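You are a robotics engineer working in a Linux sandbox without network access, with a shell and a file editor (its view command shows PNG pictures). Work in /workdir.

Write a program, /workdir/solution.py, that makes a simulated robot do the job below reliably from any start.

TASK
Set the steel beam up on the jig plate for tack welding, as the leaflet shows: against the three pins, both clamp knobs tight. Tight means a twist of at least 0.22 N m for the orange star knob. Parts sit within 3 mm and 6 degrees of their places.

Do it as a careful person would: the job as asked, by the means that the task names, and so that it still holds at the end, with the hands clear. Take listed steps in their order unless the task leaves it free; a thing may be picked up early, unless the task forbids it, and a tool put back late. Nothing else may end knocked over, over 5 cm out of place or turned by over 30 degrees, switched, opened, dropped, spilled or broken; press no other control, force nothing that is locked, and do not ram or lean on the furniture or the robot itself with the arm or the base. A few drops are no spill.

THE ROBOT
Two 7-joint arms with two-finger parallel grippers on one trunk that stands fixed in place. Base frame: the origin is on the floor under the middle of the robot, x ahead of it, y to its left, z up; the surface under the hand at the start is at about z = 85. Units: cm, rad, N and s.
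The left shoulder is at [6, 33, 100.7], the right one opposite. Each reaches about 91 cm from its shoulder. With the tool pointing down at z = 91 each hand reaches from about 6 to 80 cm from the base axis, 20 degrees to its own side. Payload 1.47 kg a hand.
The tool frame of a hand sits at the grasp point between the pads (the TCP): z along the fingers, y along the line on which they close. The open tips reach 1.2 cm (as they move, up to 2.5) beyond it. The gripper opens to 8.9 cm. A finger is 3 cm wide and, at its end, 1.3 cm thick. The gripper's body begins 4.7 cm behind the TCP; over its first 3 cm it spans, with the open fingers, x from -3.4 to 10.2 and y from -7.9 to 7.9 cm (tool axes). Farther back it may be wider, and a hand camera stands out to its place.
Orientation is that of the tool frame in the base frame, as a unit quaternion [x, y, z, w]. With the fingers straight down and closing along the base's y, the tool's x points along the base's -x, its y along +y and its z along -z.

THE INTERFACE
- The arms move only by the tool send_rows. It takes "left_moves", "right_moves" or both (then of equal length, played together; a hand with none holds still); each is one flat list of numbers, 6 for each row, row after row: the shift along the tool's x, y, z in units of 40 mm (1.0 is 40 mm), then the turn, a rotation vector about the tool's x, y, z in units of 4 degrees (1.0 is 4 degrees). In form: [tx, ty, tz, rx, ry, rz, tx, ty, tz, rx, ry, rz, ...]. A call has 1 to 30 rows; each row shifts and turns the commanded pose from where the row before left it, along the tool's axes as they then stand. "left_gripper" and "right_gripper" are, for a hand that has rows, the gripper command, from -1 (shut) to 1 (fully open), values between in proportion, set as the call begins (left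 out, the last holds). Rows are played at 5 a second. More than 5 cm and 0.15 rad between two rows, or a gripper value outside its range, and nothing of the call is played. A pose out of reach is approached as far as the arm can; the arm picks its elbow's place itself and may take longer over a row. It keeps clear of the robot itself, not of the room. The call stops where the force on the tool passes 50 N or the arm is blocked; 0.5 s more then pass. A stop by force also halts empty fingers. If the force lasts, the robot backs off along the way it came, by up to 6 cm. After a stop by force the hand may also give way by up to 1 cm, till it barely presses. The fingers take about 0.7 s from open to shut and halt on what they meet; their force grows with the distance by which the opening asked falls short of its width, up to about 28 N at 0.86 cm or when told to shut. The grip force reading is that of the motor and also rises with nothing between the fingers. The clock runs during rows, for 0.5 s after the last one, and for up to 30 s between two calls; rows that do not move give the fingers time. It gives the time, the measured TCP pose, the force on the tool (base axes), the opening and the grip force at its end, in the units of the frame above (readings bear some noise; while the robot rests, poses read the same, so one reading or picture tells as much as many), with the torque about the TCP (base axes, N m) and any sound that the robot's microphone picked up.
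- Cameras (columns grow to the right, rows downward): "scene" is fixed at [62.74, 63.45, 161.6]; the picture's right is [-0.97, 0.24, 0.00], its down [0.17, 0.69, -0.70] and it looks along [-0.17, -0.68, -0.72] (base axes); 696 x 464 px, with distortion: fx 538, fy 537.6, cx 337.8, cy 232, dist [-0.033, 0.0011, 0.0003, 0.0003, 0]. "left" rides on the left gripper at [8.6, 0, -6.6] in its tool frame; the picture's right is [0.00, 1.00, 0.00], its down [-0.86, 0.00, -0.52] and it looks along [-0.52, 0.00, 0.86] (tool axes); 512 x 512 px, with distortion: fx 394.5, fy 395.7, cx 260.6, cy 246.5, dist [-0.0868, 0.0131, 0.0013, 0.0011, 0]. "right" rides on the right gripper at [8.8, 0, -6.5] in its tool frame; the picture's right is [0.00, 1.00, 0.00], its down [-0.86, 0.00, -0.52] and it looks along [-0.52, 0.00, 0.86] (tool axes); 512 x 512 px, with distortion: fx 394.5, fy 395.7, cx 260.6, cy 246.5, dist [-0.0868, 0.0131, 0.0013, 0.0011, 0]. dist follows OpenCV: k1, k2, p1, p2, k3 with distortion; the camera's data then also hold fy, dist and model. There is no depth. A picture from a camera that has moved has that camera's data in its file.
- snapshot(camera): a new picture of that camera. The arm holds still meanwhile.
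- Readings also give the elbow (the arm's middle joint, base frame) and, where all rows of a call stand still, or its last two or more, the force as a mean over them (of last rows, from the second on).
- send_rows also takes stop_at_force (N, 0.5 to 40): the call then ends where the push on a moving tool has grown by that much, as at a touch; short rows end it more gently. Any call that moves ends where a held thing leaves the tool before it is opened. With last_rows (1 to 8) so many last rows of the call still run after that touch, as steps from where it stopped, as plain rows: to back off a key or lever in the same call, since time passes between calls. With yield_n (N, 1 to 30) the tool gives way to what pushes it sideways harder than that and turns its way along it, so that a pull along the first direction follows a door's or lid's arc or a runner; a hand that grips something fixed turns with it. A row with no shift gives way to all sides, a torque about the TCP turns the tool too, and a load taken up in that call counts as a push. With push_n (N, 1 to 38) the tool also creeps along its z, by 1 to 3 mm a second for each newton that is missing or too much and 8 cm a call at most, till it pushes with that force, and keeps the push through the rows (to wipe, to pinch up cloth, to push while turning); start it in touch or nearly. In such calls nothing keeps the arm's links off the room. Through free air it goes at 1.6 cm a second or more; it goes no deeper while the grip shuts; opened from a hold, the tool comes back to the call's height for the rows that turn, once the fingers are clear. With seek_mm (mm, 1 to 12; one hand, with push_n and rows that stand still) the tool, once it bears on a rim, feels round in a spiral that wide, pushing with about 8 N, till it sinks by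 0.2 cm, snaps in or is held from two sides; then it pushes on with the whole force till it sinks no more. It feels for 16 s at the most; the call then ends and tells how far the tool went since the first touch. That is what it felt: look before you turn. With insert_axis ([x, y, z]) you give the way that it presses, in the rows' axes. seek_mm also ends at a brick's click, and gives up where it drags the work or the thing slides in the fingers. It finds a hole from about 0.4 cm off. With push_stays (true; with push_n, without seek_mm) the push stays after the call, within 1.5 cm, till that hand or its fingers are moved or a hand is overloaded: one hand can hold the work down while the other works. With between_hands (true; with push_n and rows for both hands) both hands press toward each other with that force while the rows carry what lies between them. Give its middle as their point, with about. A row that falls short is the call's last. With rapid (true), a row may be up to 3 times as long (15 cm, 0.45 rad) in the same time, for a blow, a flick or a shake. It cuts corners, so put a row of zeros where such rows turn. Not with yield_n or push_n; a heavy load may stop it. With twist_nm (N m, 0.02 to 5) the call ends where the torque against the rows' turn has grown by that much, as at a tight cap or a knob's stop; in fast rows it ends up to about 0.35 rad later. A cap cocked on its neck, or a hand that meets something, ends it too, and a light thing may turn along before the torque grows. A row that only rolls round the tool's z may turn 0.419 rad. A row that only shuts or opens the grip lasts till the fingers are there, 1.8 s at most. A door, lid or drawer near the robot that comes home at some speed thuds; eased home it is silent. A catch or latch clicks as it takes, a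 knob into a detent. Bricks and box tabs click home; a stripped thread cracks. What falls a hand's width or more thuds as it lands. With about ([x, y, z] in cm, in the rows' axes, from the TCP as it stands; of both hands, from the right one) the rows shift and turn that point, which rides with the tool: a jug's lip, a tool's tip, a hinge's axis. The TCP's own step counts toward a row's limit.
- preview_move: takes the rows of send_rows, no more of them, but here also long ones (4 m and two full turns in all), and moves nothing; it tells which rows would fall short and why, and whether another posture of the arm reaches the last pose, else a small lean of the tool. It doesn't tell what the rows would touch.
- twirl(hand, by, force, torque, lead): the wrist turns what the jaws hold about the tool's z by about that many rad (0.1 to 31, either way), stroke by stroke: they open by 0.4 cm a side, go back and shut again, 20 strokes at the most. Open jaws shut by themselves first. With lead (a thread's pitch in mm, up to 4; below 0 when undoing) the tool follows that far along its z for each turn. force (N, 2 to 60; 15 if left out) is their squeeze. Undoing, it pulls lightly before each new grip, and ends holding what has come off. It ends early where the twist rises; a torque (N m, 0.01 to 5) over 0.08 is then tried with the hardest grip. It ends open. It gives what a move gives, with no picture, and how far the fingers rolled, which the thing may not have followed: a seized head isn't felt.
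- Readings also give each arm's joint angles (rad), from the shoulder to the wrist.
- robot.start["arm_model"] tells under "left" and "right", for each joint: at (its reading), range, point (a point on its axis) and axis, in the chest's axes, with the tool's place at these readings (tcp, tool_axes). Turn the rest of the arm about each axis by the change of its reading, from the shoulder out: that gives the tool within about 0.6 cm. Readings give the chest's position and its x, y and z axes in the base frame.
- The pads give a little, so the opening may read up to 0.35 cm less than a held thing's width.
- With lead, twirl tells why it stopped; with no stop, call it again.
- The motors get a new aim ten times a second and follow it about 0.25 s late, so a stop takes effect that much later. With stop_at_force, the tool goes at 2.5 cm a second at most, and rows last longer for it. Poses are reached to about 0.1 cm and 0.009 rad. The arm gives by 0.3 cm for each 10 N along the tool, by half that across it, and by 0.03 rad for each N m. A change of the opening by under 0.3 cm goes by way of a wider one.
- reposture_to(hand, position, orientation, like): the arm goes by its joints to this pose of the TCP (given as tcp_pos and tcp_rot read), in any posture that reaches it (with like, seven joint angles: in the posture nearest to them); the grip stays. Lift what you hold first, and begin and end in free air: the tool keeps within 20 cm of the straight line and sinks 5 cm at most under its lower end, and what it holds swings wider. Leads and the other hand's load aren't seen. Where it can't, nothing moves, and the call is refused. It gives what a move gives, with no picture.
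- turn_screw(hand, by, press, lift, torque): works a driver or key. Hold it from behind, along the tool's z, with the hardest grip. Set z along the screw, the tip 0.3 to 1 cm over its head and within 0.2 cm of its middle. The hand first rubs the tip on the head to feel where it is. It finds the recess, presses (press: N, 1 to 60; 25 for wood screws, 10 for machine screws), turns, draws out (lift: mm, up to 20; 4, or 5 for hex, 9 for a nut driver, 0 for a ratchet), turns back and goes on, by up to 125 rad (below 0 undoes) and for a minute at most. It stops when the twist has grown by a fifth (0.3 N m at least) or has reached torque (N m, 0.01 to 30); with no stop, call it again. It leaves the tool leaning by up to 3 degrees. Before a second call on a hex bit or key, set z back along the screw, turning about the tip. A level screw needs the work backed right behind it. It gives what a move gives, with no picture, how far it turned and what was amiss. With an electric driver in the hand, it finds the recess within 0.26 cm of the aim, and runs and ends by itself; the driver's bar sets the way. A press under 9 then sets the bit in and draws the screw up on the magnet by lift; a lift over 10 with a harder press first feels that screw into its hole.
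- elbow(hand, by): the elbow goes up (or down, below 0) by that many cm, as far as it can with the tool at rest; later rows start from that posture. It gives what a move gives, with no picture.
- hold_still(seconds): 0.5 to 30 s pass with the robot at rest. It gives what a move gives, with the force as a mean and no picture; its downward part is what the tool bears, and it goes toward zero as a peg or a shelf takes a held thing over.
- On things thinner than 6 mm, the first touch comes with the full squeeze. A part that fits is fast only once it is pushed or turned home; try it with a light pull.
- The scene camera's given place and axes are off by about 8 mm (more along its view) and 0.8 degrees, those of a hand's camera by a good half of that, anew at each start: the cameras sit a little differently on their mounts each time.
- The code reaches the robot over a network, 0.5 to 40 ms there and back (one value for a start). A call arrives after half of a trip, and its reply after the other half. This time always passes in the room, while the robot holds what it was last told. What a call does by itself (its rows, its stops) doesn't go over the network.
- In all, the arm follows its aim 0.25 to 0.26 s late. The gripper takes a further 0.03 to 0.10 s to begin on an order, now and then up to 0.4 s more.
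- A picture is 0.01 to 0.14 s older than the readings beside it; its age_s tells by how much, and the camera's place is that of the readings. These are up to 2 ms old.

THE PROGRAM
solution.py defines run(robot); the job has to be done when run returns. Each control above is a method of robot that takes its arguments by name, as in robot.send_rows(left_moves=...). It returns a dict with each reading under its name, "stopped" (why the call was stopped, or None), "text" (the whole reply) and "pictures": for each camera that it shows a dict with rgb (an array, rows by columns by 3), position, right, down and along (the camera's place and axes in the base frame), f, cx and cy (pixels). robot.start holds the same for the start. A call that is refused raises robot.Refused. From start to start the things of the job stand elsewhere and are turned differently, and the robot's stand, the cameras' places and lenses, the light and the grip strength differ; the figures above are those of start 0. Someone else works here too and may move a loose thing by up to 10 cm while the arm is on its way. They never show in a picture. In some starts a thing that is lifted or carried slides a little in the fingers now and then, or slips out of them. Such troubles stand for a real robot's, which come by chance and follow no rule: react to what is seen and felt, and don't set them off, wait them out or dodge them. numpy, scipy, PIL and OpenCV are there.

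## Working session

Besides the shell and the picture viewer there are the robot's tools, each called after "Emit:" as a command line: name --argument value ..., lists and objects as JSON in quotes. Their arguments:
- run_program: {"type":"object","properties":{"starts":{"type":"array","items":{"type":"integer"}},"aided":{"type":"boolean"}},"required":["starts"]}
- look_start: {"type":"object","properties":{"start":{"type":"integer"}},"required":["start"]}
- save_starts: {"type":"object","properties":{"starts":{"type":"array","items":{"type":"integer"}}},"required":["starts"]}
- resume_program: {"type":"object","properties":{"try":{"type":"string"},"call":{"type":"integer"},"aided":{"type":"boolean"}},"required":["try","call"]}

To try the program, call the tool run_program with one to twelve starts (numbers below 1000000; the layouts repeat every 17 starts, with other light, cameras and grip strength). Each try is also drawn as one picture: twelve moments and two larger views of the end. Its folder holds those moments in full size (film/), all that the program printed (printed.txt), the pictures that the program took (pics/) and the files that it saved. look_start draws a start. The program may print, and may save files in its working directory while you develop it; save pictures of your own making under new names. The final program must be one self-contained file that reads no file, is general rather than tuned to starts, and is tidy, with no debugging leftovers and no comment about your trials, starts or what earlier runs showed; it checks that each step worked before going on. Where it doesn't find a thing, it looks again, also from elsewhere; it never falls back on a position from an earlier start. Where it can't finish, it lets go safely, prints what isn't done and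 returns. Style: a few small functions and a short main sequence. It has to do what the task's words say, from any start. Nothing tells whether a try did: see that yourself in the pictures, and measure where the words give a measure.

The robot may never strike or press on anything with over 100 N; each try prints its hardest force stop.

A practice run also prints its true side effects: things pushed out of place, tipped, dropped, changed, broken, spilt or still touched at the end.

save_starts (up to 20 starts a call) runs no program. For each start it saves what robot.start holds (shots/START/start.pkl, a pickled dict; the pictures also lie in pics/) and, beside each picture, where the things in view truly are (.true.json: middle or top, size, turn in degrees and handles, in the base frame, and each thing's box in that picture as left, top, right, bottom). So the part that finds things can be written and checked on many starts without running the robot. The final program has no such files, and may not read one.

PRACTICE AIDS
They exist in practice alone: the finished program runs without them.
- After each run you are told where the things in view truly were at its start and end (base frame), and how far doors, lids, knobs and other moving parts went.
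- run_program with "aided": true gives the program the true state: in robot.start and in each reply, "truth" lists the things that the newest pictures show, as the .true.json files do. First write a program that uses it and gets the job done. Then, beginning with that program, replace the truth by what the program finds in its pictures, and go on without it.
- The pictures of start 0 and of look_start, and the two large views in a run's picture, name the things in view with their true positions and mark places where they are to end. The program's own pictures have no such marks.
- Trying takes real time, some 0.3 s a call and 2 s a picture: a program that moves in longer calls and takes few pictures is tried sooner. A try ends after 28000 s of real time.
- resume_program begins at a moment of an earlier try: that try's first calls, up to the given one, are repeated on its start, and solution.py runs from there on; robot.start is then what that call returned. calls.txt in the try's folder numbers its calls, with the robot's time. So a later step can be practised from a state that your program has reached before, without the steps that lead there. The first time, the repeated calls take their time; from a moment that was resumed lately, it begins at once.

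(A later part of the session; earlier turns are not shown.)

```bash
cd /workdir/dev; cat src/a_geometry.py src/b_shapes.py
```

```text
"""Sets a steel beam up on a jig plate and clamps it, in the order of the leaflet.

Every part is known by its shape. The hand camera is calibrated on the plate's rings, parts are
found by fitting their edges to pictures, and each part is carried, felt into its place and checked.
Lengths are in cm; a pose is a 4 x 4 matrix in the base frame.
"""
import collections
import contextlib
import functools
import itertools
from dataclasses import dataclass

import cv2
import numpy as np
from numpy.linalg import inv, norm
from scipy.spatial import ConvexHull
from scipy.spatial.transform import Rotation


class Trouble(Exception):
    """A step did not work out."""


# ---------------------------------------------------------------- geometry

UP = np.array([0.0, 0.0, 1.0])


def shift(x=0.0, y=0.0, z=0.0):
    pose = np.eye(4)
    pose[:3, 3] = x, y, z
    return pose


def twist(step):
    """The pose given by a shift and a rotation vector."""
    pose = shift(*step[:3])
    pose[:3, :3] = cv2.Rodrigues(np.array(step[3:], float))[0]
    return pose


def turn(x=0.0, y=0.0, z=0.0):
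    """A rotation vector in degrees, as a pose."""
    return twist([0, 0, 0, *np.radians([x, y, z])])


def about(point, motion):
    return shift(*point) @ motion @ shift(*-np.asarray(point))


def carry(pose, points):
    """Some points, moved by a pose (or by each of many)."""
    return np.asarray(points, float) @ pose[..., :3, :3].swapaxes(-1, -2) + (pose[:3, 3] if pose.ndim == 2 else pose[:, None, :3, 3])


def unit(v):
    return v / (norm(v, axis=-1, keepdims=True) + 1e-12)


def rotvec(pose):
    return Rotation.from_matrix(pose[:3, :3]).as_rotvec()


def heading(pose):
    return np.degrees(np.arctan2(pose[1, 0], pose[0, 0]))


def angle(a, b):
    return np.degrees(np.arccos(np.clip(unit(a) @ unit(b), -1, 1)))


def ranked(scored):
    """Some things, each after its score, with the highest score first."""
    return sorted(scored, key=lambda entry: -entry[0])


def best_of(scored):
    return ranked(scored)[0]


def grid(*axes):
    return np.array(list(itertools.product(*axes)), float)


def circle(radius, z, x=0.0, y=0.0, sides=24):
    a = np.linspace(0, 2 * np.pi, sides, endpoint=False)
    return np.c_[x + radius * np.cos(a), y + radius * np.sin(a), np.full(sides, z)]


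def rectangle(xs, ys, z):
    return grid(xs, ys, [z])[[0, 1, 3, 2]]


def barrel(radius, z0, z1, x=0.0, y=0.0):
    return np.vstack([circle(radius, z, x, y, 10) for z in (z0, z1)])


def faces(corners):
    """The planes that bound the convex hull of some points, always twelve of them."""
    planes = np.unique(ConvexHull(corners).equations.round(5), axis=0)
    return np.resize(planes, (12, 4))


def depth_outside(points, solids):
    """How far each point is outside the nearest solid (below 0: inside)."""
    heights = np.c_[points, np.ones(len(points))] @ solids.reshape(-1, 4).T
    return heights.reshape(len(points), -1, 12).max(2).min(1)


def hidden(points, eye, solids):
    """Which points a solid hides from the eye."""
    planes = solids.reshape(-1, 4)
    here = (points @ planes[:, :3].T + planes[:, 3] + 0.03).reshape(len(points), -1, 12)
    there = (planes[:, :3] @ eye + planes[:, 3] + 0.03).reshape(-1, 12)
    crossing = here / (here - there + 1e-9)
    enter = np.where(here >= there, crossing, 0).max(2).clip(0)
    leave = np.where(here < there, crossing, 1).min(2).clip(max=1)
    return (leave > enter).any(1)


# ---------------------------------------------------------------- the things, by their shapes

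def edge_points(loops, spacing=0.3):
    """Points along closed outlines, and the direction of the outline at each."""
    points, tangents = [], []
    for loop in loops:
        sides = [loop] if len(loop) == 2 else zip(loop, np.roll(loop, -1, axis=0))
        for a, b in sides:
            count = max(1, round(norm(b - a) / spacing))
            points += [a + (b - a) * (i + 0.5) / count for i in range(count)]
            tangents += [unit(b - a)] * count
    return np.array(points), np.array(tangents)


def prism(outline, through):
    """The edges of an outline drawn out along a vector."""
    outline = np.array(outline, float)
    return [outline, outline + through] + [np.array([p, p + through]) for p in outline]


class Shape:
    """Convex blocks, visible edges and round sides (radius, bottom, top) of a kind of thing."""

    def __init__(self, name, blocks, edges, rounds=(), folds=1, flips=False, spacing=0.3):
        self.name, self.blocks, self.rounds, self.folds = name, blocks, rounds, folds
        self.corners = np.vstack(blocks)
        self.solids = np.array([faces(b) for b in blocks])
        self.points, self.tangents = edge_points(edges, spacing)
        self.centre = (self.corners.min(0) + self.corners.max(0)) / 2
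        self.cloud = np.vstack([self.corners, self.points])
        self.radius = norm(self.corners - self.centre, axis=1).max()
        self.symmetries = np.array([turn(z=yaw) @ about(self.centre, turn(x=flip))
                                    for flip in (0, 180)[:1 + flips] for yaw in range(0, 360, 360 // (folds or 24))])

    def outline(self, eye):
        """Edge points and their directions, with the round sides as they look from the eye."""
        points, tangents = [self.points], [self.tangents]
        for radius, z0, z1 in self.rounds:
            spread = np.arccos(min(1.0, radius / (norm(eye[:2]) + 1e-9)))
            for a in np.arctan2(eye[1], eye[0]) + np.array([-spread, spread]):
                side = grid([radius * np.cos(a)], [radius * np.sin(a)], np.arange(z0 + 0.15, z1, 0.25))
                points.append(side)
                tangents.append(np.tile(UP, (len(side), 1)))
        return np.vstack(points), np.vstack(tangents)


PIN_HOLES = [(-5, 7.5), (5, 7.5), (-10, 2.5)]
POST_HOLES = [(-5, -7.5), (5, -7.5)]
STUDS = [(-5, -2.5), (5, -2.5)]
STUD_TOP = 3.7
PLATE_THICKNESS, BOARD_THICKNESS = 1.9, 2.0
HALF_BEAM = 8.68
NOTCH = 7.35


def box_edges(xs, ys, zs):
    return prism(rectangle(xs, ys, zs[0]), (zs[1] - zs[0]) * UP)


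def plate_shapes():
    """The plate with the edges by which it is found, and the same with all its edges."""
    body = (-12.5, 12.5), (-10, 10), (0, -PLATE_THICKNESS)
    studs = [barrel(r, 0, top, *at) for at in STUDS for r, top in ((0.42, STUD_TOP), (0.75, 0.5))]
    rings = [circle(r, 0, *at) for at in PIN_HOLES + POST_HOLES for r in (0.91, 1.65)]
    holes = [circle(0.8, 0, *at) for at in grid(range(-10, 11, 5), (-7.5, -2.5, 2.5, 7.5))]
    return (Shape("jig plate", [grid(*body)] + studs, rings + box_edges(*body)[:1], spacing=1.0),
            Shape("jig plate", [grid(*body)] + studs, box_edges(*body) + holes))


def board_shapes():
    """The board with the edges by which it is found, and the same with all its edges."""
    boxes = [((-16, 16), (-14.5, 14.5), (0, -BOARD_THICKNESS))]
    boxes += [((x - 0.4, x + 0.4), ys, (0, 0.9)) for x in (-12.6, 0.55) for ys in ((8.1, 12.9), (-2.2, -0.2))]
    boxes += [((x - 0.9, x + 0.9), (-4.5, -3.6), (0, 1.4)) for x in (7.5, 12.5)]
    blocks, edges = [grid(*box) for box in boxes], [edge for box in boxes for edge in box_edges(*box)]
    slots = [rectangle((-15, 3), (3.3, 4.1), 0)] + [rectangle((x - 0.4, x + 0.4), (7.1, 12.9), 0) for x in (7.5, 12.5)]
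    return Shape("parts board", blocks, edges[:1], folds=2, spacing=0.6), Shape("parts board", blocks, edges + slots)


def turned_shape(name, *steps):
    """Round steps on a shank with a tapered end."""
    rounds = [(0.77, -1.2, 0), *steps]
    rims = [circle(r, z) for r, z0, z1 in rounds for z in (z0, z1)] + [circle(0.6, -1.4)]
    return Shape(name, [barrel(*r) for r in ((0.77, -1.4, 0), *steps)], rims, rounds, folds=0)


def flange_shape(name, half_width, slot_at):
    half = np.outer((HALF_BEAM, half_width), (-1, 1))
    slots = [rectangle((x - 1.28, x + 1.28), (-0.375, 0.375), z) for x in (-slot_at, slot_at) for z in (0, 0.6)]
    return Shape(name, [grid(*half, (0, 0.6))], box_edges(*half - 0.05 * np.sign(half), (0, 0.6)) + slots, folds=2, flips=True)


def web_shape():
    half = [(2.3, 0), (2.3, -0.5), (4.7, -0.5), (4.7, 0), (HALF_BEAM, 0), (HALF_BEAM, 4.5), (7.75, 4.5),
            (7.7, 2.3), (7.0, 2.3), (6.95, 4.5), (3.4, 4.5), (3.4, 4.95), (1.0, 4.95), (1.0, 4.5)]
    outline = [(x, -0.3, z) for x, z in half + [(-x, z) for x, z in half[::-1]]]
    blocks = [((-HALF_BEAM, HALF_BEAM), (0, 2.3)), ((-6.95, 6.95), (2.3, 4.5))]
    for s in (-1, 1):
        blocks += [((7.7 * s, HALF_BEAM * s), (2.3, 4.5)), ((s, 3.4 * s), (4.5, 4.95)), ((2.3 * s, 4.7 * s), (-0.5, 0))]
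    return Shape("web", [grid(xs, (-0.3, 0.3), zs) for xs, zs in blocks], prism(outline, [0, 0.6, 0]), folds=2)


def gusset_shape():
    half = [(0.35, 2.3), (0.35, 0), (2.7, 0), (2.7, 0.3), (1.3, 4.4)]
    outline = np.array([(-0.3, y, z) for y, z in half + [(-y, z) for y, z in half[::-1]]])
    return Shape("gusset", [np.vstack([outline, outline + [0.6, 0, 0]])], prism(outline, [0.6, 0, 0]),
                 folds=2, spacing=0.2)


def strap_shape():
    outline = [(-1.08, y, z) for y, z in [(-6.2, 0), (3.35, 0), (3.35, -1.4), (4.25, -1.4), (4.25, 1), (-6.2, 1)]]
    holes = [circle(0.48, z, 0, y, 16) for y in (0, -5) for z in (0, 1)]
    blocks = [grid((-1.08, 1.08), (-6.2, 4.25), (0, 1)), grid((-1.08, 1.08), (3.35, 4.25), (-1.4, 0))]
    return Shape("clamp strap", blocks, prism(outline, [2.16, 0, 0]) + holes)


def knob_shape():
    a = np.radians(np.arange(0, 360, 7.5))
    lobes = 0.157 * np.cos(6 * a) - 0.05 * np.cos(12 * a)
    rims = [circle(0.88, 0)] + [np.c_[r * np.cos(a), r * np.sin(a), np.full(len(a), z)]
                                for r, z in ((1.533 + lobes, 2.58), (1.567 + lobes, 1.29))]
    blocks = [barrel(0.88, 0, 1.25), np.vstack([circle(1.7, z, sides=6) for z in (1.25, 2.6)])]
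    return Shape("star knob", blocks, rims, [(0.88, 0, 1.25)], folds=6)


def slab_shape(name, corners):
    return Shape(name, [corners], [corners], spacing=5.0)


PLATE, WHOLE_PLATE = plate_shapes()
BOARD, WHOLE_BOARD = board_shapes()
PIN = turned_shape("locating pin", (1.21, 0.02, 2.98))
POST = turned_shape("heel post", (1.13, 0.04, 2.0), (0.37, 2.0, 2.75))
WIDE, NARROW = flange_shape("wide flange", 2.8, 3.5), flange_shape("narrow flange", 1.39, 2.2)
WEB, GUSSET, STRAP, KNOB = web_shape(), gusset_shape(), strap_shape(), knob_shape()


@dataclass(eq=False)
class Thing:
    shape: Shape
    pose: np.ndarray
    step: object = None  # the step by which it was set into the jig

    @property
    def solids(self):
        return self.shape.solids @ inv(self.pose)

    @property
    def corners(self):
        return carry(self.pose, self.shape.corners)

    @property
    def cloud(self):
        return carry(self.pose, self.shape.cloud)

    @property
    def centre(self):
        return carry(self.pose, self.shape.centre)


def tip_depth(opening):
    """How far the fingertips reach beyond the TCP."""
    return np.sqrt(5.9 ** 2 - (opening / 2 - 0.8) ** 2) - 3.41


def finger_blocks(opening):
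    """Pads and linkages in the tool frame, each as its eight corners."""
    inner, tip = opening / 2, tip_depth(opening)
    blocks = []
    for side in (-1, 1):
        pad = grid((-1.55, 1.55), (inner, inner + 1.35), (tip - 4.3, tip))
        link = np.vstack([rectangle((-1.7, 1.7), (inner + 0.1, inner + 1.7), tip - 3.6),
                          rectangle((-1.7, 1.7), (min(inner + 0.6, 2.0), max(inner + 3.6, 5.6)), tip - 7.2)])
        blocks += [pad * [1, side, 1], link * [1, side, 1]]
    return blocks


@functools.cache
def hand_shape(opening):
    """Fingers, palm, camera and wrist in the tool frame."""
    blocks = finger_blocks(opening) + [grid((-3.4, 3.4), (-7.9, 7.9), (-12, -4.7)),
                                       grid((3, 11.3), (-3.5, 3.5), (-11, -4.7)),
                                       grid((-5.6, 5.6), (-5.6, 5.6), (-30, -8))]
    lines = [np.array(pair) for block in blocks for pair in itertools.combinations(block, 2)]
    return Shape("hand", blocks, lines, spacing=1.2)


def gap(one, other):
    """About how far two things are apart (below 0: they overlap)."""
    return min(depth_outside(a.cloud, b.solids).min() for a, b in ((one, other), (other, one)))


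def mismatch(shape, pose, other):
    """How far the farthest corner of a shape moves from one pose to another, whichever way round it is taken."""
    change = inv(pose) @ other @ shape.symmetries - np.eye(4)
    return norm(change[:, :3, :3] @ shape.corners.T + change[:, :3, 3:], axis=1).max(1).min()


class Relief:
    """How high some things stand, as a map of the room before the robot."""
    CELL, CORNER, SIZE = 0.2, np.array([0, -70]), np.array([600, 750])

    def __init__(self, things):
        self.maps = {0: np.zeros(self.SIZE[::-1], np.float32)}
        for thing in things:
            for block, planes in zip(thing.shape.blocks, thing.solids):
                self.add(carry(thing.pose, block), planes[planes[:, 2] > 0.05])

    def cells(self, points):
        return np.rint((points[..., :2] - self.CORNER) / self.CELL).astype(np.int32)

    def add(self, corners, roofs):
        covered = cv2.fillConvexPoly(np.zeros(self.SIZE[::-1], np.uint8), cv2.convexHull(self.cells(corners)), 1)
        rows, columns = np.nonzero(covered)
        places = np.c_[columns, rows] * self.CELL + self.CORNER
        tops = (-(places @ roofs[:, :2].T + roofs[:, 3]) / roofs[:, 2]).min(1).clip(max=corners[:, 2].max())
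        self.maps[0][rows, columns] = np.maximum(self.maps[0][rows, columns], tops)

    def depths(self, points, margin=0):
        """How far each point is below the highest thing within a margin round it."""
        if margin not in self.maps:
            disc = cv2.getStructuringElement(cv2.MORPH_ELLIPSE, (2 * round(margin / self.CELL) + 1,) * 2)
            self.maps[margin] = cv2.dilate(self.maps[0], disc)
        cells = self.cells(points).clip(0, self.SIZE - 1)
        return self.maps[margin][cells[..., 1], cells[..., 0]] - points[..., 2]
```

```bash
cd /workdir/dev; cat src/c_vision.py src/d_arm.py
```

```text
# ---------------------------------------------------------------- seeing

class View:
    """One picture: where it was taken from, its colour gradients, and the fingers that show in it."""

    def __init__(self, picture, mount=None, tool=None, opening=0.0):
        axes = np.array([picture["right"], picture["down"], picture["along"]], float).T
        self.stated = shift(*picture["position"])
        self.stated[:3, :3] = Rotation.from_matrix(axes).as_matrix()
        self.mount = np.eye(4) if mount is None else mount
        self.focus = np.array([picture["f"], picture.get("fy", picture["f"])])
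        self.middle = np.array([picture["cx"], picture["cy"]])
        self.dist = picture.get("dist", np.zeros(5))
        colour = cv2.GaussianBlur(np.asarray(picture["rgb"], np.float32), (0, 0), 0.8)
        self.colour = colour.astype(np.uint8)  #dbg
        self.size = np.array(colour.shape[1::-1])
        self.slopes = [cv2.Sobel(colour, cv2.CV_32F, 1 - i, i, scale=1 / 8) for i in (0, 1)]
        gx, gy = self.slopes
        power = (gx * gx + gy * gy).sum(2)
        self.faint = float(np.clip(2.5 * np.sqrt(np.percentile(power, 40)), 3.0, 7.0))
        doubled = np.dstack([(gx * gx - gy * gy).sum(2), 2 * (gx * gy).sum(2)])
        self.edges = doubled / (power + (2 * self.faint) ** 2)[..., None]
        self.tool = tool  #dbg
        self.finger_corners = [] if tool is None else [carry(tool, b) for b in finger_blocks(opening)]
        self.fingers = np.reshape([faces(b) - [0, 0, 0, 0.12] for b in self.finger_corners], (-1, 12, 4))

    @property
    def camera(self):
        return self.stated @ self.mount

    def project(self, points, camera=None):
        local = carry(inv(self.camera if camera is None else camera), points)
        x, y = np.moveaxis((local[..., :2] / local[..., 2:].clip(0.1)).clip(-1.3, 1.3), -1, 0)
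        k1, k2, p1, p2, k3 = self.dist
        r2 = x * x + y * y
        bend = 1 + r2 * (k1 + r2 * (k2 + r2 * k3))
        u = x * bend + 2 * p1 * x * y + p2 * (r2 + 2 * x * x)
        v = y * bend + p1 * (r2 + 2 * y * y) + 2 * p2 * x * y
        return np.stack([u, v], -1) * self.focus + self.middle

    def shows(self, points, solids=()):
        pixels = self.project(points)
        seen = ((pixels > 4) & (pixels < self.size - 5)).all(-1)
        blockers = np.concatenate([self.fingers, *solids])
        if seen.any() and len(blockers):
            seen[seen] = ~hidden(points[seen], self.camera[:3, 3], blockers)
        return seen

    def trace(self, thing, others):
        """The thing's visible edge points (in its own frame), their pixels and their normals in the picture."""
        points, tangents = thing.shape.outline(carry(inv(thing.pose), self.camera[:3, 3]))
        solids = [thing.solids] + [t.solids for t in others if t is not thing]
        seen = self.shows(carry(thing.pose, points), solids)
        points, tangents = points[seen], tangents[seen]
        pixels = self.project(carry(thing.pose, points))
        along = unit(self.project(carry(thing.pose, points + 0.02 * tangents)) - pixels)
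        return points, pixels, along[:, ::-1] * [1, -1]

    def strange_edges(self, known, blur):
        """The edges that no known thing accounts for, spread out, and where the fingers leave the view free."""
        strange, free = np.ones(self.size[::-1], np.float32), np.ones(self.size[::-1], np.float32)
        for thing in known:
            for pixel in self.trace(thing, known)[1]:
                cv2.circle(strange, np.rint(pixel).astype(int).tolist(), 3, 0, -1)
        for block in self.finger_corners:
            outline = cv2.convexHull(self.project(block).astype(np.int32))
            cv2.polylines(cv2.fillConvexPoly(free, outline, 0), [outline], True, 0, 9)
        spread = cv2.GaussianBlur(self.edges * (strange * free)[..., None], (0, 0), blur)
        spread /= np.hypot(norm(spread, axis=2), 0.6 / (1 + blur))[..., None]
        return np.dstack([spread, free])

    def nearest_edges(self, pixels, normals, reach):
        """How far along each normal the likeliest edge lies, and how clear it is (0 to 1)."""
        steps = np.arange(-reach - 0.5, reach + 0.6, 0.25)
        spots = pixels[:, None] + normals[:, None] * steps[:, None]
        gx, gy = (sample(g, spots, cv2.INTER_CUBIC) for g in self.slopes)
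        nx, ny = normals.T[:, :, None, None]
        across, along = norm(gx * nx + gy * ny, axis=2), norm(gx * ny - gy * nx, axis=2)
        peak = (across >= np.roll(across, 1, 1)) & (across >= np.roll(across, -1, 1)) & (across > 1.7 * along)
        peak[:, [0, -1]] = False
        clear = peak * across ** 2 / (across ** 2 + self.faint ** 2)
        best = (clear * across ** 0.3 * np.exp(-0.5 * (steps / reach) ** 2)).argmax(1)
        return steps[best], clear[np.arange(len(best)), best]

    def edge_score(self, outlines, normals):
        """How well each of many outlines, all with the same normals, lies on the edges of the picture."""
        nx, ny = normals.T
        return (sample(self.edges, outlines) * np.c_[nx * nx - ny * ny, 2 * nx * ny]).sum((1, 2)) / (len(normals) + 6)

    def best_offset(self, pixels, normals, reach):
        """The shift in the picture that lays an outline best on the edges there."""
        offsets = grid(*[np.arange(-reach, reach + 1, 1.5)] * 2)
        return offsets[np.argmax(self.edge_score(pixels + offsets[:, None], normals) - 0.02 * norm(offsets, axis=1) / reach)]


def sample(image, pixels, method=cv2.INTER_LINEAR):
    return cv2.remap(image, np.asarray(pixels, np.float32), None, method)


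RESTING = np.array([1, 1, 0, 0, 0, 0.2])
LOOSE = np.array([1, 1, 0.5, 0.2, 0.2, 0.2])
LEANING = np.array([0.08, 0.08, 0, 0.04, 0.005, 0.01])
MOUNT = np.array([0.5, 0.5, 1.5, 0.01, 0.01, 0.01])
FIXED = np.zeros(6)


def align(things, views, others, spread, frame=None, mount_spread=FIXED, capture=0, reaches=(4, 3, 2, 2)):
    """Moves things, as one body, and perhaps the camera's mount till their edges lie on those in the views.

    spread says how far the body may be off, along and about the axes of frame (level, if none is given).
    """
    frame = shift(*things[0].centre) if frame is None else frame
    poses, mount = [t.pose for t in things], views[0].mount.copy()
    scale = np.r_[spread, mount_spread]
    if len(things) == 1 and not things[0].shape.folds and abs(frame[:3, 2] @ poses[0][:3, 2]) > 0.9:
        scale[5] = 0
    free = np.flatnonzero(scale)

    def settle(x):
        step = np.zeros(12)
        step[free] = x * scale[free]
        for thing, pose in zip(things, poses):
            thing.pose = frame @ twist(step[:6]) @ inv(frame) @ pose
        if mount_spread.any():
            views[0].mount[:] = mount @ twist(step[6:])

    def misfit(x):
        settle(x)
        return np.concatenate([((v.project(carry(t.pose, points)) - found) * normals).sum(1)
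                               for v, t, points, found, normals, _ in matches])

    x = np.zeros(len(free))
    for number, reach in enumerate(reaches):
        matches = match_edges(things, views, others, reach, capture if number == 0 else 0)
        if not matches:
            break
        clear = np.concatenate([m[-1] for m in matches])
        first = misfit(x)
        slopes = np.array([misfit(x + 1e-3 * e) - first for e in np.eye(len(x))]).T / 1e-3
        change, weight = np.zeros(len(x)), 0.3 * clear
        for width in (2.0, 1.0, 0.5, 0.3, 0.3):
            normal = slopes.T * weight
            change = -np.linalg.solve(normal @ slopes + np.eye(len(x)), normal @ first + x)
            weight = 0.3 * clear / (1 + ((first + slopes @ change) / (width * reach)) ** 2)
        x = x + change
        settle(x)


def match_edges(things, views, others, reach, capture):
    """For each thing in each view: edge points, where they were found, their normals and how clear they are."""
    matches = []
    for view in views:
        traces = [(t, *view.trace(t, others)) for t in things]
        traces = [t for t in traces if len(t[1]) >= 8]
        offset = np.zeros(2)
        if capture and traces:
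            offset = view.best_offset(*(np.vstack([t[i] for t in traces]) for i in (2, 3)), capture)
        for thing, points, pixels, normals in traces:
            distance, clear = view.nearest_edges(pixels + offset, normals, reach)
            matches.append((view, thing, points, pixels + offset + normals * distance[:, None], normals, clear))
    return matches


def agreement(things, views, others):
    """The share of the things' visible edges that the views show where they should be."""
    clear = [m[-1] for m in match_edges(things, views, others, 1.0, 0)]
    return float(np.concatenate(clear).sum() / (sum(map(len, clear)) + 6)) if clear else 0.0


class EdgeField:
    """How clearly some views show an edge at each point of a box over the bench, for any direction of that edge."""

    def __init__(self, views, centre, half, heights, cell, known=(), relief=None):
        steps = np.arange(-half, half, cell)
        self.cell, self.corner = cell, np.array([centre[0] - half, centre[1] - half, heights[0]])
        self.size, self.sights, self.layers = np.array([len(steps), len(steps), len(heights)]), [], {}
        points = np.stack(np.meshgrid(heights, centre[1] + steps, centre[0] + steps, indexing="ij")[::-1], -1)
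        points, seen = points.reshape(-1, len(steps), 3), 0
        for view in views:
            local = carry(inv(view.camera), points).astype(np.float32)
            blur = 0.45 * cell * view.focus[0] / norm(view.camera[:3, 3] - centre)
            pixels = np.vstack([view.project(layer) for layer in np.split(points, len(heights))], dtype=np.float32)
            cosine, sine, free = cv2.split(sample(view.strange_edges(known, blur), pixels))
            self.sights.append((view.camera[:3, :3], *cv2.split(local[..., :2] / local[..., 2:].clip(1)), cosine, sine))
            seen = seen + free
        self.scale = 100 / (0.5 + np.maximum(seen, 0.6 * len(views)))
        if relief:
            self.scale *= relief.depths(points) < 0

    def along(self, way):
        """The clearness in per cent of edges that run along a vector of whole numbers; below 0 where edges cross it."""
        way = max(tuple(way), tuple(-w for w in way))
        if way not in self.layers:
            total = 0
            for axes, x, y, cosine, sine in self.sights:
                tx, ty, tz = (unit(np.array(way)) @ axes).tolist()
                u, v = tx - x * tz, ty - y * tz
                total = total + (cosine * (v * v - u * u) - 2 * sine * u * v) / (u * u + v * v + 0.1)
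            self.layers[way] = (total * self.scale).astype(np.int16).reshape(self.size[::-1])
        return self.layers[way]

    def best_place(self, points, tangents):
        """The shift that lays edge points best on the edges in the box, with its score."""
        cells = np.rint(points / self.cell).astype(int)
        low = cells.min(0)
        nx, ny, nz = (self.size - (cells.max(0) - low)).tolist()
        if min(nx, ny, nz) < 1:
            return 0.0, self.corner
        total = np.zeros((nz, ny, nx), np.int16)
        for (x, y, z), way in zip((cells - low).tolist(), np.rint(3 * tangents).astype(int).tolist()):
            total += self.along(way)[z:z + nz, y:y + ny, x:x + nx]
        at = np.unravel_index(total.argmax(), total.shape)
        return total[at] / (100 * (len(points) + 10)), self.corner + self.cell * (at[::-1] - low)

    def search(self, shape, tilts=(np.eye(4),), count=1):
        """The likeliest poses, with their scores, of a shape that is tilted in one of some ways and turned any way."""
        found, distinct = [], []
        for tilt in tilts:
            points, tangents = seen_from_above(shape, tilt)
            span = 360 / (shape.folds or 360) if abs(tilt[2, 2]) > 0.999 else 360
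            for yaw in np.arange(0, span, min(90 * self.cell / shape.radius, 12)):
                spin = turn(z=yaw)
                score, place = self.best_place(carry(spin, points), carry(spin, tangents))
                found.append((score, shift(*place) @ spin @ tilt))
        for score, pose in ranked(found):
            if all(mismatch(shape, pose, other) > 1 for _, other in distinct):
                distinct.append((score, pose))
            if len(distinct) == count:
                break
        return distinct


def seen_from_above(shape, tilt):
    """Some of the edge points of a tilted shape that show from all round above it."""
    points, tangents = shape.outline(100 * tilt[2, :3])
    eyes = carry(inv(tilt), circle(40, 100, sides=4))
    kept = np.flatnonzero(sum(hidden(points, eye, shape.solids) for eye in eyes) <= 1)
    kept = kept[::1 + len(kept) // (90 if shape.radius < 12 else 250)]
    return carry(tilt, points[kept]), carry(tilt, tangents[kept])


@functools.cache
def all_tilts(shape):
    """Enough tilts of a shape to come near to any way in which it can lie."""
    n = np.arange(1500)
    z, a = 1 - (2 * n + 1) / len(n), 2.39996 * n
    ups = np.vstack([np.eye(3)[::-1], -np.eye(3), np.c_[np.sqrt(1 - z * z)[:, None] * np.c_[np.cos(a), np.sin(a)], z]])
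    corners, tilts, known = shape.corners - shape.centre, [], np.full((1, len(shape.corners)), np.inf)
    for up in ups:
        if np.ptp(corners @ up) < 8 and abs(known - corners @ up).max(1).min() > min(0.9, 0.25 * shape.radius):
            known = np.vstack([known] + [corners @ (up @ s[:3, :3]) for s in shape.symmetries])
            tilts.append(turn(*unit(np.cross(up, UP) + [1e-6, 0, 0]) * angle(up, UP)))
    return tilts
# ---------------------------------------------------------------- the arms

DOWN = turn(x=180)
HAND, CRANK, STRETCH = 24.68, 7.6, 64.87
CAMERA_SLANT = np.radians(31)
CAMERA_AT = np.array([8.7, 0, -6.55])


def raised(pose, height):
    return shift(z=height) @ pose


def moved(pose, offset):
    return shift(*offset) @ pose


def eased(count):
    """Shares of a way, for about that many rows at full speed, that start and end gently."""
    pace = np.r_[0.45, np.ones(max(int(np.ceil(count - 0.9)), 0)), 0.45]
    return np.cumsum(pace) / pace.sum()


def rows_through(start, poses):
    """The rows that take the tool from a pose through some others."""
    rows = []
    for before, pose in zip([start, *poses], poses):
        step = inv(before) @ pose
        count = int(max(norm(step[:3, 3]) / 4.9, norm(rotvec(step)) / 0.148)) + 1
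        part = twist([0, 0, 0, *rotvec(step) / count])[:3, :3]
        rows += [np.r_[step[:3, 3] @ np.linalg.matrix_power(part, i) / 4, rotvec(step) / np.radians(4)] / count
                 for i in range(count)]
    return rows


@dataclass
class Hold:
    """The width between the pads and the pose of the tool in the part's frame."""
    width: float
    tool: np.ndarray
    cost: float = 0.0
    final: bool = False  # whether the part can be set into the jig like this
    rough: bool = False  # whether the part may have turned between the pads

    @property
    def room(self):
        """How far over other things the part is carried."""
        return 4.0 if self.rough else 1.2


class Arm:
    """One arm with its gripper, its camera and what it holds."""

    def __init__(self, robot, side):
        self.robot, self.side = robot, side
        self.shoulder = np.add(robot.start["chest position"], robot.start["arm_model"][side]["point"][0])
        self.outward = np.sign(self.shoulder[1])
        self.mount = np.eye(4)
        self.load = self.hold = None
        self.read(robot.start)

    def read(self, reply):
        self.pose = shift(*reply[self.side + "_tcp_pos"])
        self.pose[:3, :3] = Rotation.from_quat(reply[self.side + "_tcp_rot"]).as_matrix()
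        self.opening = reply[self.side + "_gripper_width"]
        self.joints = np.array(reply[self.side + "_joint angles"])
        self.force, self.torque = np.array(reply[self.side + "_force"]), np.array(reply[self.side + "_wrist_torque"])
        if self.load:
            self.load.pose = self.pose @ inv(self.hold.tool)
        return reply

    @property
    def hand(self):
        return Thing(hand_shape(round(self.opening, 1)), self.pose)

    def spare_reach(self, tool):
        """How much farther the arm could stretch at this pose (or at each of many)."""
        axis = tool[..., :3, 2]
        wrist = tool[..., :3, 3] - HAND * axis - self.shoulder
        return STRETCH - np.hypot((wrist * axis).sum(-1), norm(np.cross(wrist, axis), axis=-1) - CRANK)

    @property
    def easy_roll(self):
        return np.clip(self.roll(self.pose), 60, 300)

    def bearing(self, position):
        back = self.shoulder - position
        return np.degrees(np.arctan2(back[..., 1], back[..., 0]))

    def roll(self, tool):
        """The hand's turn about its axis. The wrist cannot pass 0, where the camera is toward the shoulder."""
        x = tool[..., :2, 0] + tool[..., :2, 2] * tool[..., 2:3, 0] / (1.0001 - tool[..., 2:3, 2])
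        return (np.degrees(np.arctan2(x[..., 1], x[..., 0])) - self.bearing(tool[..., :3, 3])) % 360

    def split(self, tool):
        """A pose as position, lean and roll."""
        lean = unit(np.cross(-UP, tool[:3, 2])) * angle(-UP, tool[:3, 2])
        return np.r_[tool[:3, 3], lean[:2], self.roll(tool)]

    def join(self, q):
        return shift(*q[:3]) @ turn(*q[3:5]) @ turn(z=q[5] + self.bearing(q[:3])) @ DOWN

    def within_reach(self, tool, pivot=None):
        """The pose, leaning outward as far as the arm needs."""
        if pivot is None:
            pivot = (tool @ inv(self.hold.tool))[:3, 3] if self.load else carry(tool, 2 * UP)
        lean = about(pivot, turn(*0.5 * unit(np.cross(pivot - self.shoulder, UP))))
        for _ in range(90):
            if self.spare_reach(tool) > 0.4:
                break
            tool = lean @ tool
        return tool

    def viewpoint(self, target, distance, roll):
        """The pose from which the camera looks at a point."""
        tool = self.join(np.r_[target, 0, 0, roll])
        aimed_at = CAMERA_AT + distance * np.array([-np.sin(CAMERA_SLANT), 0, np.cos(CAMERA_SLANT)])
        return self.within_reach(tool @ shift(*-aimed_at), target)

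    def way(self, start, goal, step):
        """Poses from one to another, a row apart."""
        a, b = self.split(start), self.split(goal)
        swing = norm([*(b - a)[3:5], b[5] + self.bearing(b[:3]) - a[5] - self.bearing(a[:3])
                      - 360 * round((self.bearing(b[:3]) - self.bearing(a[:3])) / 360)])
        return [self.join(a + (b - a) * s) for s in eased(max(norm(b[:3] - a[:3]) / step, swing / 7.5))]

    def play(self, poses, opening=None, **options):
        """Moves through the poses; tells why it stopped, if it did."""
        rows = rows_through(self.pose, poses)
        if opening is not None:
            options[self.side + "_gripper"] = float(np.clip(opening / 4.45 - 1, -1, 1))
        for first in range(0, len(rows), 30):
            options[self.side + "_moves"] = np.ravel(rows[first:first + 30]).tolist()
            stopped = self.read(self.robot.send_rows(**options))["stopped"]
            if self.load and self.opening < self.hold.width - 0.45:
                self.hold = Hold(round(self.opening, 1), self.hold.tool, rough=True)
                raise Trouble(f"the {self.load.shape.name} slipped from the fingers")
            if stopped:
                return stopped
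        return None

    def go(self, goal, step, **options):
        """Moves straight to a pose, by so much per row, leaning on the way if it must."""
        return self.play([self.within_reach(p) for p in self.way(self.pose, goal, step)], **options)

    def slide(self, offset, step=2.0, **options):
        """Shifts the tool by so much per row."""
        count = max(1, int(np.ceil(norm(offset) / step)))
        return self.play([moved(self.pose, offset * (i + 1) / count) for i in range(count)], **options)

    def face_forward(self):
        """Takes the posture in which the elbow leans toward the hand; the hand comes back to its pose."""
        toward = np.radians(self.bearing(self.pose[:3, 3]) % 360 - 180)
        like = [-self.outward * toward, 0.2, 0, 1.6, 0, 1.4, self.joints[6]]
        self.read(self.robot.reposture_to(hand=self.side, position=self.pose[:3, 3].tolist(), like=list(map(float, like)),
                                          orientation=Rotation.from_matrix(self.pose[:3, :3]).as_quat().tolist()))

    def set_opening(self, opening):
        self.play([self.pose], opening)

    def look(self):
        picture = self.robot.snapshot(camera=self.side)["pictures"][self.side]
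        return View(picture, self.mount, self.pose, self.opening)
```

```bash
cd /workdir/dev; cat src/e_bench.py
```

```text
# ---------------------------------------------------------------- what stands where on the bench

HOLDERS = {
    PIN: [shift(x, -11.5) for x in (-13, -7.4, -1.8)],
    POST: [shift(x, -6) for x in (-13, -7.4)],
    WIDE: [shift(-6, 10.5, 0.9)],
    WEB: [shift(-6, 3.7, -1)],
    NARROW: [shift(-6, -1.2, 0.9)],
    GUSSET: [shift(x, 10, -1.6) for x in (7.5, 12.5)],
    STRAP: [shift(x, -0.5, 1.4) for x in (7.5, 12.5)],
    KNOB: [shift(x, -11.2) for x in (5.4, 12.2)],
}
BENCH_HEIGHT = 85
ROUND = (80, 180, 280)  # the hand's rolls for views from three sides
GONE, LIKELY, SURE, CERTAIN = 0.27, 0.41, 0.47, 0.54  # shares of a thing's edges that the pictures show


@dataclass(eq=False)
class Step:
    """A kind of part and its place in the plate's frame."""
    shape: Shape
    place: np.ndarray


BEAM = shift(-10 + 1.23 + HALF_BEAM, 7.5 - 1.23 - 2.8)
STEPS = ([Step(PIN, shift(*at)) for at in PIN_HOLES]
         + [Step(WIDE, BEAM), Step(WEB, BEAM @ shift(z=0.6))]
         + [Step(GUSSET, BEAM @ shift(x, 0, 0.6)) for x in (-NOTCH, NOTCH)]
         + [Step(POST, shift(*at)) for at in POST_HOLES]
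         + [Step(STRAP, shift(*at, 2.0)) for at in STUDS]
         + [Step(KNOB, shift(*at, 3.0)) for at in STUDS]
         + [Step(NARROW, BEAM @ shift(z=5.1))])
ON_BEAM = (WEB, GUSSET, NARROW)


class Bench:
    """The two arms and all that they know of the things before them."""

    def __init__(self, robot):
        self.robot = robot
        self.arms = self.left, self.right = Arm(robot, "left"), Arm(robot, "right")
        self.plate = self.board = self.at_work = None
        self.parts, self.scenery, self.last_seen, self.stalled = [], [], [], []
        self.dice, self.failures, self.pulls = np.random.default_rng(0), 0, 0

    @property
    def things(self):
        return [t for t in (self.plate, self.board, *self.parts) if t]

    def fitted(self, *shapes):
        return [p for p in self.parts if p.step and p.shape in shapes]

    def loose(self):
        return [p for p in self.parts if not p.step]

    def missing(self):
        return [s for s, holders in HOLDERS.items() if sum(p.shape is s for p in self.parts) < len(holders)]

    def forget(self, part):
        self.parts.remove(part)
        self.last_seen.append(part.centre)

    def to_do(self):
        return [step for step in STEPS if all(part.step is not step for part in self.parts)]

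    def seat(self, step):
        """Where the part of a step belongs, as the jig now stands."""
        seat = (self.fitted(WIDE)[0].pose @ inv(BEAM) if step.shape in ON_BEAM else self.plate.pose) @ step.place
        if step.shape is NARROW:
            seat[:2, 3] = carry(self.fitted(WEB)[0].pose, 4.7 * UP)[:2]
        return seat

    def relief(self, spared=None, more=()):
        return Relief(t for t in (*self.things, *self.scenery, *more) if t is not spared)

    def score(self, things, views):
        return agreement(things, views, self.things)

    def cross(self, arm, goal, opening=None):
        """Moves the hand toward a pose, over the things in the way."""
        relief = self.relief(arm.load, [other.hand for other in self.arms if other is not arm])
        cloud = np.vstack([arm.hand.shape.cloud, hand_shape(round(opening or arm.opening, 1)).cloud]
                          + ([carry(inv(arm.hold.tool), arm.load.shape.cloud)] if arm.load else []))
        step, room = (2.0, arm.hold.room) if arm.load else (4.0, 1.2)
        poses = [arm.pose] + arm.way(arm.pose, goal, step)
        for _ in range(2):
            lift = np.array([relief.depths(carry(p, cloud), 1.2).max() + room for p in poses]).clip(0)
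            apart = abs(np.subtract.outer(*[np.arange(len(poses))] * 2))
            lift = (lift - 0.6 * step * (apart - 1).clip(0)).max(1)
            poses = [arm.within_reach(raised(p, z)) for p, z in zip(poses, lift)]
        goal = arm.within_reach(goal)
        ends = [arm.way(a, b, step) if norm(a - b) > 0.3 else [b] for a, b in ((arm.pose, poses[0]), (poses[-1], goal))]
        note('travel', len(poses), max(p[2, 3] for p in poses))  #dbg
        if arm.play([arm.within_reach(p) for p in ends[0] + poses[1:] + ends[1]], opening):
            raise Trouble(f"the {arm.side} hand met something on its way")

    def travel(self, arm, goal, opening=None):
        """Takes the hand to a pose, by way of a better posture if the shoulder winds toward its end."""
        self.cross(arm, goal, opening)
        if abs(arm.joints[0]) > 2.2:
            near = arm.shoulder + 47 * unit((goal[:3, 3] - arm.shoulder) * [1, 1, 0]) + 13 * UP
            self.cross(arm, arm.join(np.r_[near, 0, 0, arm.easy_roll]))
            with contextlib.suppress(self.robot.Refused):
                arm.face_forward()
            self.cross(arm, goal)
        if norm((arm.pose - arm.within_reach(goal))[:3, 3]) > 1.5:
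            raise Trouble(f"the {arm.side} hand did not get where it was going")

    def park(self, arm):
        """Draws a hand back, high over its own side of the bench."""
        self.travel(arm, arm.join(np.r_[arm.shoulder + [20, 14 * arm.outward, 14], 0, 0, arm.easy_roll]))

    def views_of(self, target, distance, rolls=None):
        """Pictures of a point from the left hand, one for each roll, the nearest roll first."""
        arm, views = self.left, []
        for roll in sorted(rolls or [arm.easy_roll], reverse=bool(arm.easy_roll > 180)):
            tool = arm.viewpoint(target, distance, roll)
            lift = self.relief().depths(carry(tool, hand_shape(8.9).cloud), 1.2).max() + 1.5
            self.travel(arm, raised(tool, max(lift, 0)), 8.9)
            views.append(arm.look())
        return views


def sighting(bench, shape, view, centre, half):
    """The likeliest pose of the plate or the board in a square of the bench, with its score."""
    known = [bench.plate] if shape is BOARD else []
    field = EdgeField([view], centre, half, [centre[2]], max(0.25, half / 160), known, Relief(known))
    return field.search(shape)[0]


def sightings(bench, shape, level):
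    """Where a big thing seems to be in the first pictures, the likeliest first; then in new views."""
    ahead, pictures = np.array([60, 5, level]), bench.robot.start["pictures"].values()
    for _, pose in ranked(sighting(bench, shape, View(p), ahead, 56) for p in pictures):
        yield pose
    for x, y in ((60, 20), (50, -10), (55, 40)):
        yield sighting(bench, shape, bench.views_of(np.array([x, y, level]), 45)[0], ahead, 56)[1]


def level_out(thing, view, level):
    """Puts a thing at its known height; for the plate, the camera's mount takes up the difference along its view."""
    if thing.shape is PLATE:
        off = (level - thing.pose[2, 3]) / view.camera[2, 2]
        thing.pose, view.mount[:] = moved(thing.pose, off * view.camera[:3, 2]), view.mount @ shift(z=off)
    thing.pose = shift(*thing.pose[:2, 3], level) @ turn(z=heading(thing.pose))


def find_big(bench, shape, level, distance):
    """Finds the plate or the board, and gives it with close views of it from three sides."""
    for pose in sightings(bench, shape, level):
        if not 25 < norm(pose[:2, 3] - bench.left.shoulder[:2]) < 85:
            continue
        first, *others = ROUND[::1 if bench.left.roll(bench.left.pose) < 200 else -1]
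        close = bench.views_of(pose[:3, 3], distance, [first])
        found = [sighting(bench, shape, close[0], pose[:3, 3] + height * UP, 34)
                 for height in ((0, -1.3, 1.3, -2.6, 2.6) if shape is PLATE else (0,))]
        thing = Thing(shape, best_of(found)[1])
        align([thing], close, [], np.array([1, 1, 0.5, 0.02, 0.02, 0.1]), reaches=(6, 4, 3, 2))
        note('find_big', shape.name, thing.pose[:3, 3], heading(thing.pose), agreement([thing], close, []), [f[0] for f in found])  #dbg
        if agreement([thing], close, []) > SURE:
            level_out(thing, close[0], level)
            return thing, close + bench.views_of(thing.pose[:3, 3], distance, others)
    raise Trouble(f"the {shape.name} is not to be seen")


def calibrate(bench, views):
    """Fits the plate's place and the way the camera sits on the hand to views of the plate's rings."""
    for capture in (24, 8, 0):
        align([bench.plate], views, bench.things, RESTING, mount_spread=MOUNT, capture=capture)
    note('calibrate', bench.plate.pose[:3, 3], heading(bench.plate.pose), views[0].mount[:3, 3], 100 * rotvec(views[0].mount), [bench.score([bench.plate], [v]) for v in views])  #dbg
    if min(bench.score([bench.plate], [view]) for view in views) < 0.6:
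        raise Trouble("the views of the jig plate do not agree")


def feel_plate(bench):
    """Touches the plate's face, to know its height."""
    arm = bench.left
    spots = carry(bench.plate.pose, [(0, -5, 0), (0, 0, 0), (0, 5, 0), (-7.5, 5, 0), (7.5, 5, 0)])
    spot = min(spots, key=lambda p: norm(p - arm.shoulder))
    tool = arm.within_reach(arm.join(np.r_[spot + 5 * UP, 0, 0, arm.easy_roll]))
    bench.travel(arm, raised(tool, 3), 0)
    arm.go(raised(tool, -0.5), 2)
    touched = arm.slide(-4 * UP, 0.25, stop_at_force=3)
    height = arm.hand.corners[:, 2].min()
    note('feel', height, arm.force, arm.split(arm.pose))  #dbg
    arm.slide(5 * UP)
    if not touched or abs(height - bench.plate.pose[2, 3]) > 1.5:
        raise Trouble("the jig plate is not to be felt")
    bench.plate.pose[2, 3] = height


def line_beside(board, field, distances, span):
    """The nearest long straight edge on the bench that runs along the board, as its y in the board's frame."""
    layer = field.along(np.rint(3 * board[:3, 0]).astype(int).tolist())[0].astype(np.float32)
    places = carry(board, grid(span, distances, [0]))[:, :2].reshape(len(span), -1, 2)
    score = sample(layer, (places - field.corner[:2]) / field.cell).mean(0)
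    note('line', distances[score.argmax()], score.max(), distances[np.argmax(score > 0.6 * score.max())])  #dbg
    return distances[np.argmax(score > 0.6 * score.max())] if score.max() > 12 else distances[0]


def find_scenery(bench, views):
    """The bench top up to its near edge, and the leaflet, which leans back behind the board."""
    board = raised(bench.board.pose, -BOARD_THICKNESS)
    if board[:2, 1] @ board[:2, 3] < 0:
        board = board @ turn(z=180)
    field = EdgeField(views, (bench.board.centre + bench.plate.centre) / 2, 45, [board[2, 3]], 0.2)
    beside = np.linspace(0, carry(inv(board), bench.plate.centre)[0], 60)
    near = line_beside(board, field, -np.arange(17, 35, 0.1), beside)
    far = line_beside(board, field, np.arange(16, 30, 0.1), beside)
    top = grid((-70, 70), (near, 60), (-4, 0))
    leaflet = np.vstack([rectangle((-50, 50), (far + 0.4 * z, far + 20), z) for z in (0, 28)])
    bench.scenery = [Thing(slab_shape("bench top", top), board), Thing(slab_shape("leaflet", leaflet), board)]


def in_holders(bench, board, views):
    """The parts that seem to sit in the holders of a board at this pose, with their scores."""
    found, others = [], [bench.plate, Thing(BOARD, board)]
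    for shape, holder in ((shape, holder) for shape in bench.missing() for holder in HOLDERS[shape]):
        part = Thing(shape, board @ holder)
        align([part], views, others, RESTING)
        found.append((agreement([part], views, others), part))
    return found


def is_new(bench, part):
    return all(gap(part, p) > -0.3 and norm(part.centre - p.centre) > 1 for p in bench.parts)


def adopt_from_holders(bench, views):
    for score, part in in_holders(bench, bench.board.pose, views):
        if score > SURE and part.shape in bench.missing() and is_new(bench, part):
            note('found', part.shape.name, carry(inv(bench.board.pose), part.pose[:3, 3]), heading(inv(bench.board.pose) @ part.pose), score)  #dbg
            bench.parts.append(part)


def can_lie_so(bench, part):
    """Whether a part bears on something, and is no deeper in anything than a hole could take it."""
    others = [t for t in (*bench.things, bench.scenery[0]) if t is not part]
    depths = -depth_outside(part.cloud, np.concatenate([t.solids for t in others]))
    shank = max(-carry(HOLDERS[part.shape][0], part.shape.corners)[:, 2].min(), 1.25 if part.shape is KNOB else 0.6)
    return -0.6 < depths.max() < 0.45 + shank and np.mean(depths > 0.3) < 0.42


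def candidates(bench, shape, views, centre, half):
    """Where a part, lying or standing, fits the unexplained edges round a point; the likeliest first."""
    known = bench.things + [Thing(WHOLE_PLATE, bench.plate.pose), Thing(WHOLE_BOARD, bench.board.pose)]
    cell, level = 0.3 if shape.radius < 4 else 0.4, bench.board.pose[2, 3] - BOARD_THICKNESS
    field = EdgeField(views, centre, half + shape.radius, level + np.arange(0.1, 11, cell), cell, known, bench.relief())
    found = []
    for _, pose in field.search(shape, all_tilts(shape), 30):
        part = Thing(shape, pose)
        align([part], views, bench.things, LOOSE, reaches=(6, 4, 3, 2, 2))
        if can_lie_so(bench, part):
            found.append((bench.score([part], views), part))
    note('candidates', shape.name, [(s, p.centre) for s, p in sorted(found, key=lambda f: -f[0])[:2]])  #dbg
    return ranked(found)


def resting_poses(bench, part):
    """The poses near a part's fitted one in which it would stand upright or lie flat."""
    shape, relief, poses = part.shape, bench.relief(part), []
    for rest in (UPRIGHT, DOWN, *HANDLING[shape].rests):
        pose = max(part.pose @ shape.symmetries, key=lambda p: p[2, :3] @ rest[2, :3])
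        up = pose[:3, :3] @ rest[2, :3]
        if angle(up, UP) < 12:
            pose = about(part.centre, turn(*unit(np.cross(up, UP)) * angle(up, UP))) @ pose
            cloud = carry(pose, shape.cloud)
            sunk = min(relief.depths(cloud[cloud[:, 2] < cloud[:, 2].min() + 0.05]), key=abs)
            poses.append(raised(pose, sunk * (abs(sunk) < 0.5)))
    return poses


def examine(bench, part):
    """Fits a loose part's pose to views from three sides, at rest if that fits nearly as well; tells how well it fits."""
    views = bench.views_of(part.centre, 17 + part.shape.radius, (100, 180, 260))
    for capture in (12, 0):
        align([part], views, bench.things, LOOSE, capture=capture)
    free = part.pose
    fits = [(bench.score([part], views), 0, free)]
    for part.pose in resting_poses(bench, part):
        align([part], views, bench.things, RESTING)
        fits.append((bench.score([part], views), 0.14 if mismatch(part.shape, part.pose, free) < 0.3 else 0.06, part.pose))
    score, _, part.pose = max(fits, key=lambda fit: fit[0] + fit[1])
    note('examine', part.shape.name, part.centre, 'tilt', angle(part.pose[:3, 2], UP), [f[0] for f in fits], can_lie_so(bench, part))  #dbg
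    show(views[-1], bench.things)  #dbg
    return score * can_lie_so(bench, part)


def adopt_from_anywhere(bench, views, centre, half):
    """Examines the likeliest places of the missing parts round a point; gives those left in doubt, with their scores."""
    doubtful = []
    for shape in bench.missing():
        examined = []
        for score, part in candidates(bench, shape, views, centre, half):
            if score < LIKELY or shape not in bench.missing() or len(examined) == 4:
                break
            if is_new(bench, part) and all(mismatch(shape, part.pose, pose) > 1 for pose in examined):
                examined.append(part.pose)
                bench.parts.append(part)
                if (score := examine(bench, part)) < CERTAIN:
                    doubtful.append((score, bench.parts.pop()))
    return doubtful


def search_bench(bench, shapes):
    """Looks for missing parts where they were last seen and, for some shapes, square by square.

    After each round it takes the likeliest of those left in doubt.
    """
    top, doubtful, near = bench.scenery[0].pose, [], (bench.last_seen or [bench.board.centre])[0]
    places = [carry(top, carry(inv(top), place).clip((-38, -14, 1), (12, 14, 1))) for place in bench.last_seen]
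    squares = sorted(carry(top, grid((-38, -16, 6), (-9, 9), [1])), key=lambda c: norm(c - near))
    bench.last_seen = []
    for centres, wanted, sides, least in ((places, HOLDERS, 4, SURE), (squares, shapes, 4, LIKELY), (squares, shapes, 5, LIKELY)):
        for centre in centres:
            if set(wanted) & set(bench.missing()):
                views = bench.views_of(centre, 30, np.linspace(60, 300, sides).tolist())
                doubtful += adopt_from_anywhere(bench, views, centre, 16)
        for score, part in ranked(doubtful):
            if score > least and part.shape in set(wanted) & set(bench.missing()) and is_new(bench, part):
                bench.parts.append(part)
    if lacking := set(shapes) & set(bench.missing()):
        raise Trouble("not to be seen: " + ", ".join(sorted(shape.name for shape in lacking)))


def find_plate(bench):
    """Finds the plate and calibrates the left hand's camera on it; gives the views of it."""
    bench.plate, views = find_big(bench, PLATE, BENCH_HEIGHT + PLATE_THICKNESS, 27)
    calibrate(bench, views)
    feel_plate(bench)
    for distance in (18, 48):
        views += bench.views_of(bench.plate.pose[:3, 3], distance, ROUND)
    calibrate(bench, views)
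    return views


def find_board(bench, of_plate):
    """Finds the board, which way round it lies, and the scenery round it; gives the views of it."""
    bench.board, views = find_big(bench, BOARD, bench.plate.pose[2, 3] - PLATE_THICKNESS + BOARD_THICKNESS, 37)
    align([bench.board], views, [], RESTING, capture=6)
    bench.board.pose = max(bench.board.pose @ BOARD.symmetries,
                           key=lambda pose: sum(score for score, _ in in_holders(bench, pose, views)))
    find_scenery(bench, of_plate + views)
    return views


def survey(bench):
    """Finds the plate, the board and the parts."""
    bench.plate, bench.board, bench.parts, bench.left.mount[:] = None, None, [], np.eye(4)
    bench.park(bench.right)
    views = find_board(bench, find_plate(bench))
    adopt_from_holders(bench, views)
    adopt_from_anywhere(bench, views, bench.board.centre, 20)
    bench.last_seen = [carry(bench.scenery[0].pose, (-24, 8, 0))]
    search_bench(bench, HOLDERS)


def follow(bench, group, views, spread, capture):
    """Fits the place of things that go together to some views, unless that fits badly; tells whether it fits."""
    before = [thing.pose for thing in group]
    align(group, views, bench.things, spread, capture=capture)
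    score = bench.score(group, views)
    note('follow', group[0].shape.name, group[0].pose[:3, 3] - before[0][:3, 3], heading(inv(before[0]) @ group[0].pose), score)  #dbg
    if score < SURE:
        for thing, pose in zip(group, before):
            thing.pose = pose
    return score >= SURE


def relocate(bench, base, riders, distance):
    """Finds the plate or the board anew, with the parts on it, and gives the views of it."""
    start, offsets = base.pose, [inv(base.pose) @ rider.pose for rider in riders]
    for farther in (0, 12):
        views = bench.views_of(start[:3, 3], distance + farther, (110, 250))
        field = EdgeField(views, start[:3, 3], 34, [start[2, 3]], 0.25)
        for _, pose in [(1, start)] + field.search(base.shape, count=6):
            base.pose = min(pose @ BOARD.symmetries, key=lambda p: angle(p[:3, 0], start[:3, 0]))
            align([base], views, [], RESTING, reaches=(6, 4, 3, 2, 2))
            for rider, offset in zip(riders, offsets):
                rider.pose = base.pose @ offset
            note('relocate', base.shape.name, base.pose[:3, 3], heading(base.pose), bench.score([base], views))  #dbg
            if bench.score([base], views) > 0.6:
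                return views
    for thing, offset in zip([base, *riders], [np.eye(4), *offsets]):
        thing.pose = start @ offset
    raise Trouble(f"the {base.shape.name} is not to be seen")


def forget_gone(bench, parts, views):
    """Forgets those of some parts that ought to show in the views and do not."""
    for part in parts:
        shown = [v for v in views if part.step or len(v.trace(part, bench.things)[0]) > 0.15 * len(part.shape.points)]
        note('verify', part.shape.name, len(shown), bench.score([part], shown)) if not part.step else 0  #dbg
        if len(shown) > 1 and bench.score([part], shown) < GONE:
            bench.forget(part)


def relocate_jig(bench):
    """Finds the plate and the beam on it anew, and forgets the parts that are gone from their places."""
    views = relocate(bench, bench.plate, bench.fitted(*HOLDERS), 27)
    beam = bench.fitted(WIDE, *ON_BEAM)
    if beam and not follow(bench, beam, views, RESTING, 0 if bench.fitted(KNOB) else 24):
        follow(bench, bench.fitted(WIDE), views, RESTING, 24)
    for part in bench.fitted(WEB, GUSSET):
        align([part], views, bench.things, LEANING, frame=part.pose)
    note('jig', [(part.shape.name[-4:], bench.score([part], views)) for part in bench.fitted(*HOLDERS)], [(inv(bench.fitted(WIDE)[0].pose) @ w.pose @ shift(z=4.7))[:3, 3] for w in bench.fitted(WEB)])  #dbg
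    forget_gone(bench, bench.loose() + (bench.fitted(NARROW) if bench.fitted(KNOB) else bench.fitted(*HOLDERS)), views)


def relocate_board(bench):
    """Finds the board anew, and sees which parts are on it and in its holders."""
    riders = [p for p in bench.loose() if abs(carry(inv(bench.board.pose), p.centre)[:2]).max() < 16]
    views = relocate(bench, bench.board, riders, 37)
    forget_gone(bench, bench.loose(), views)
    adopt_from_holders(bench, views)
```

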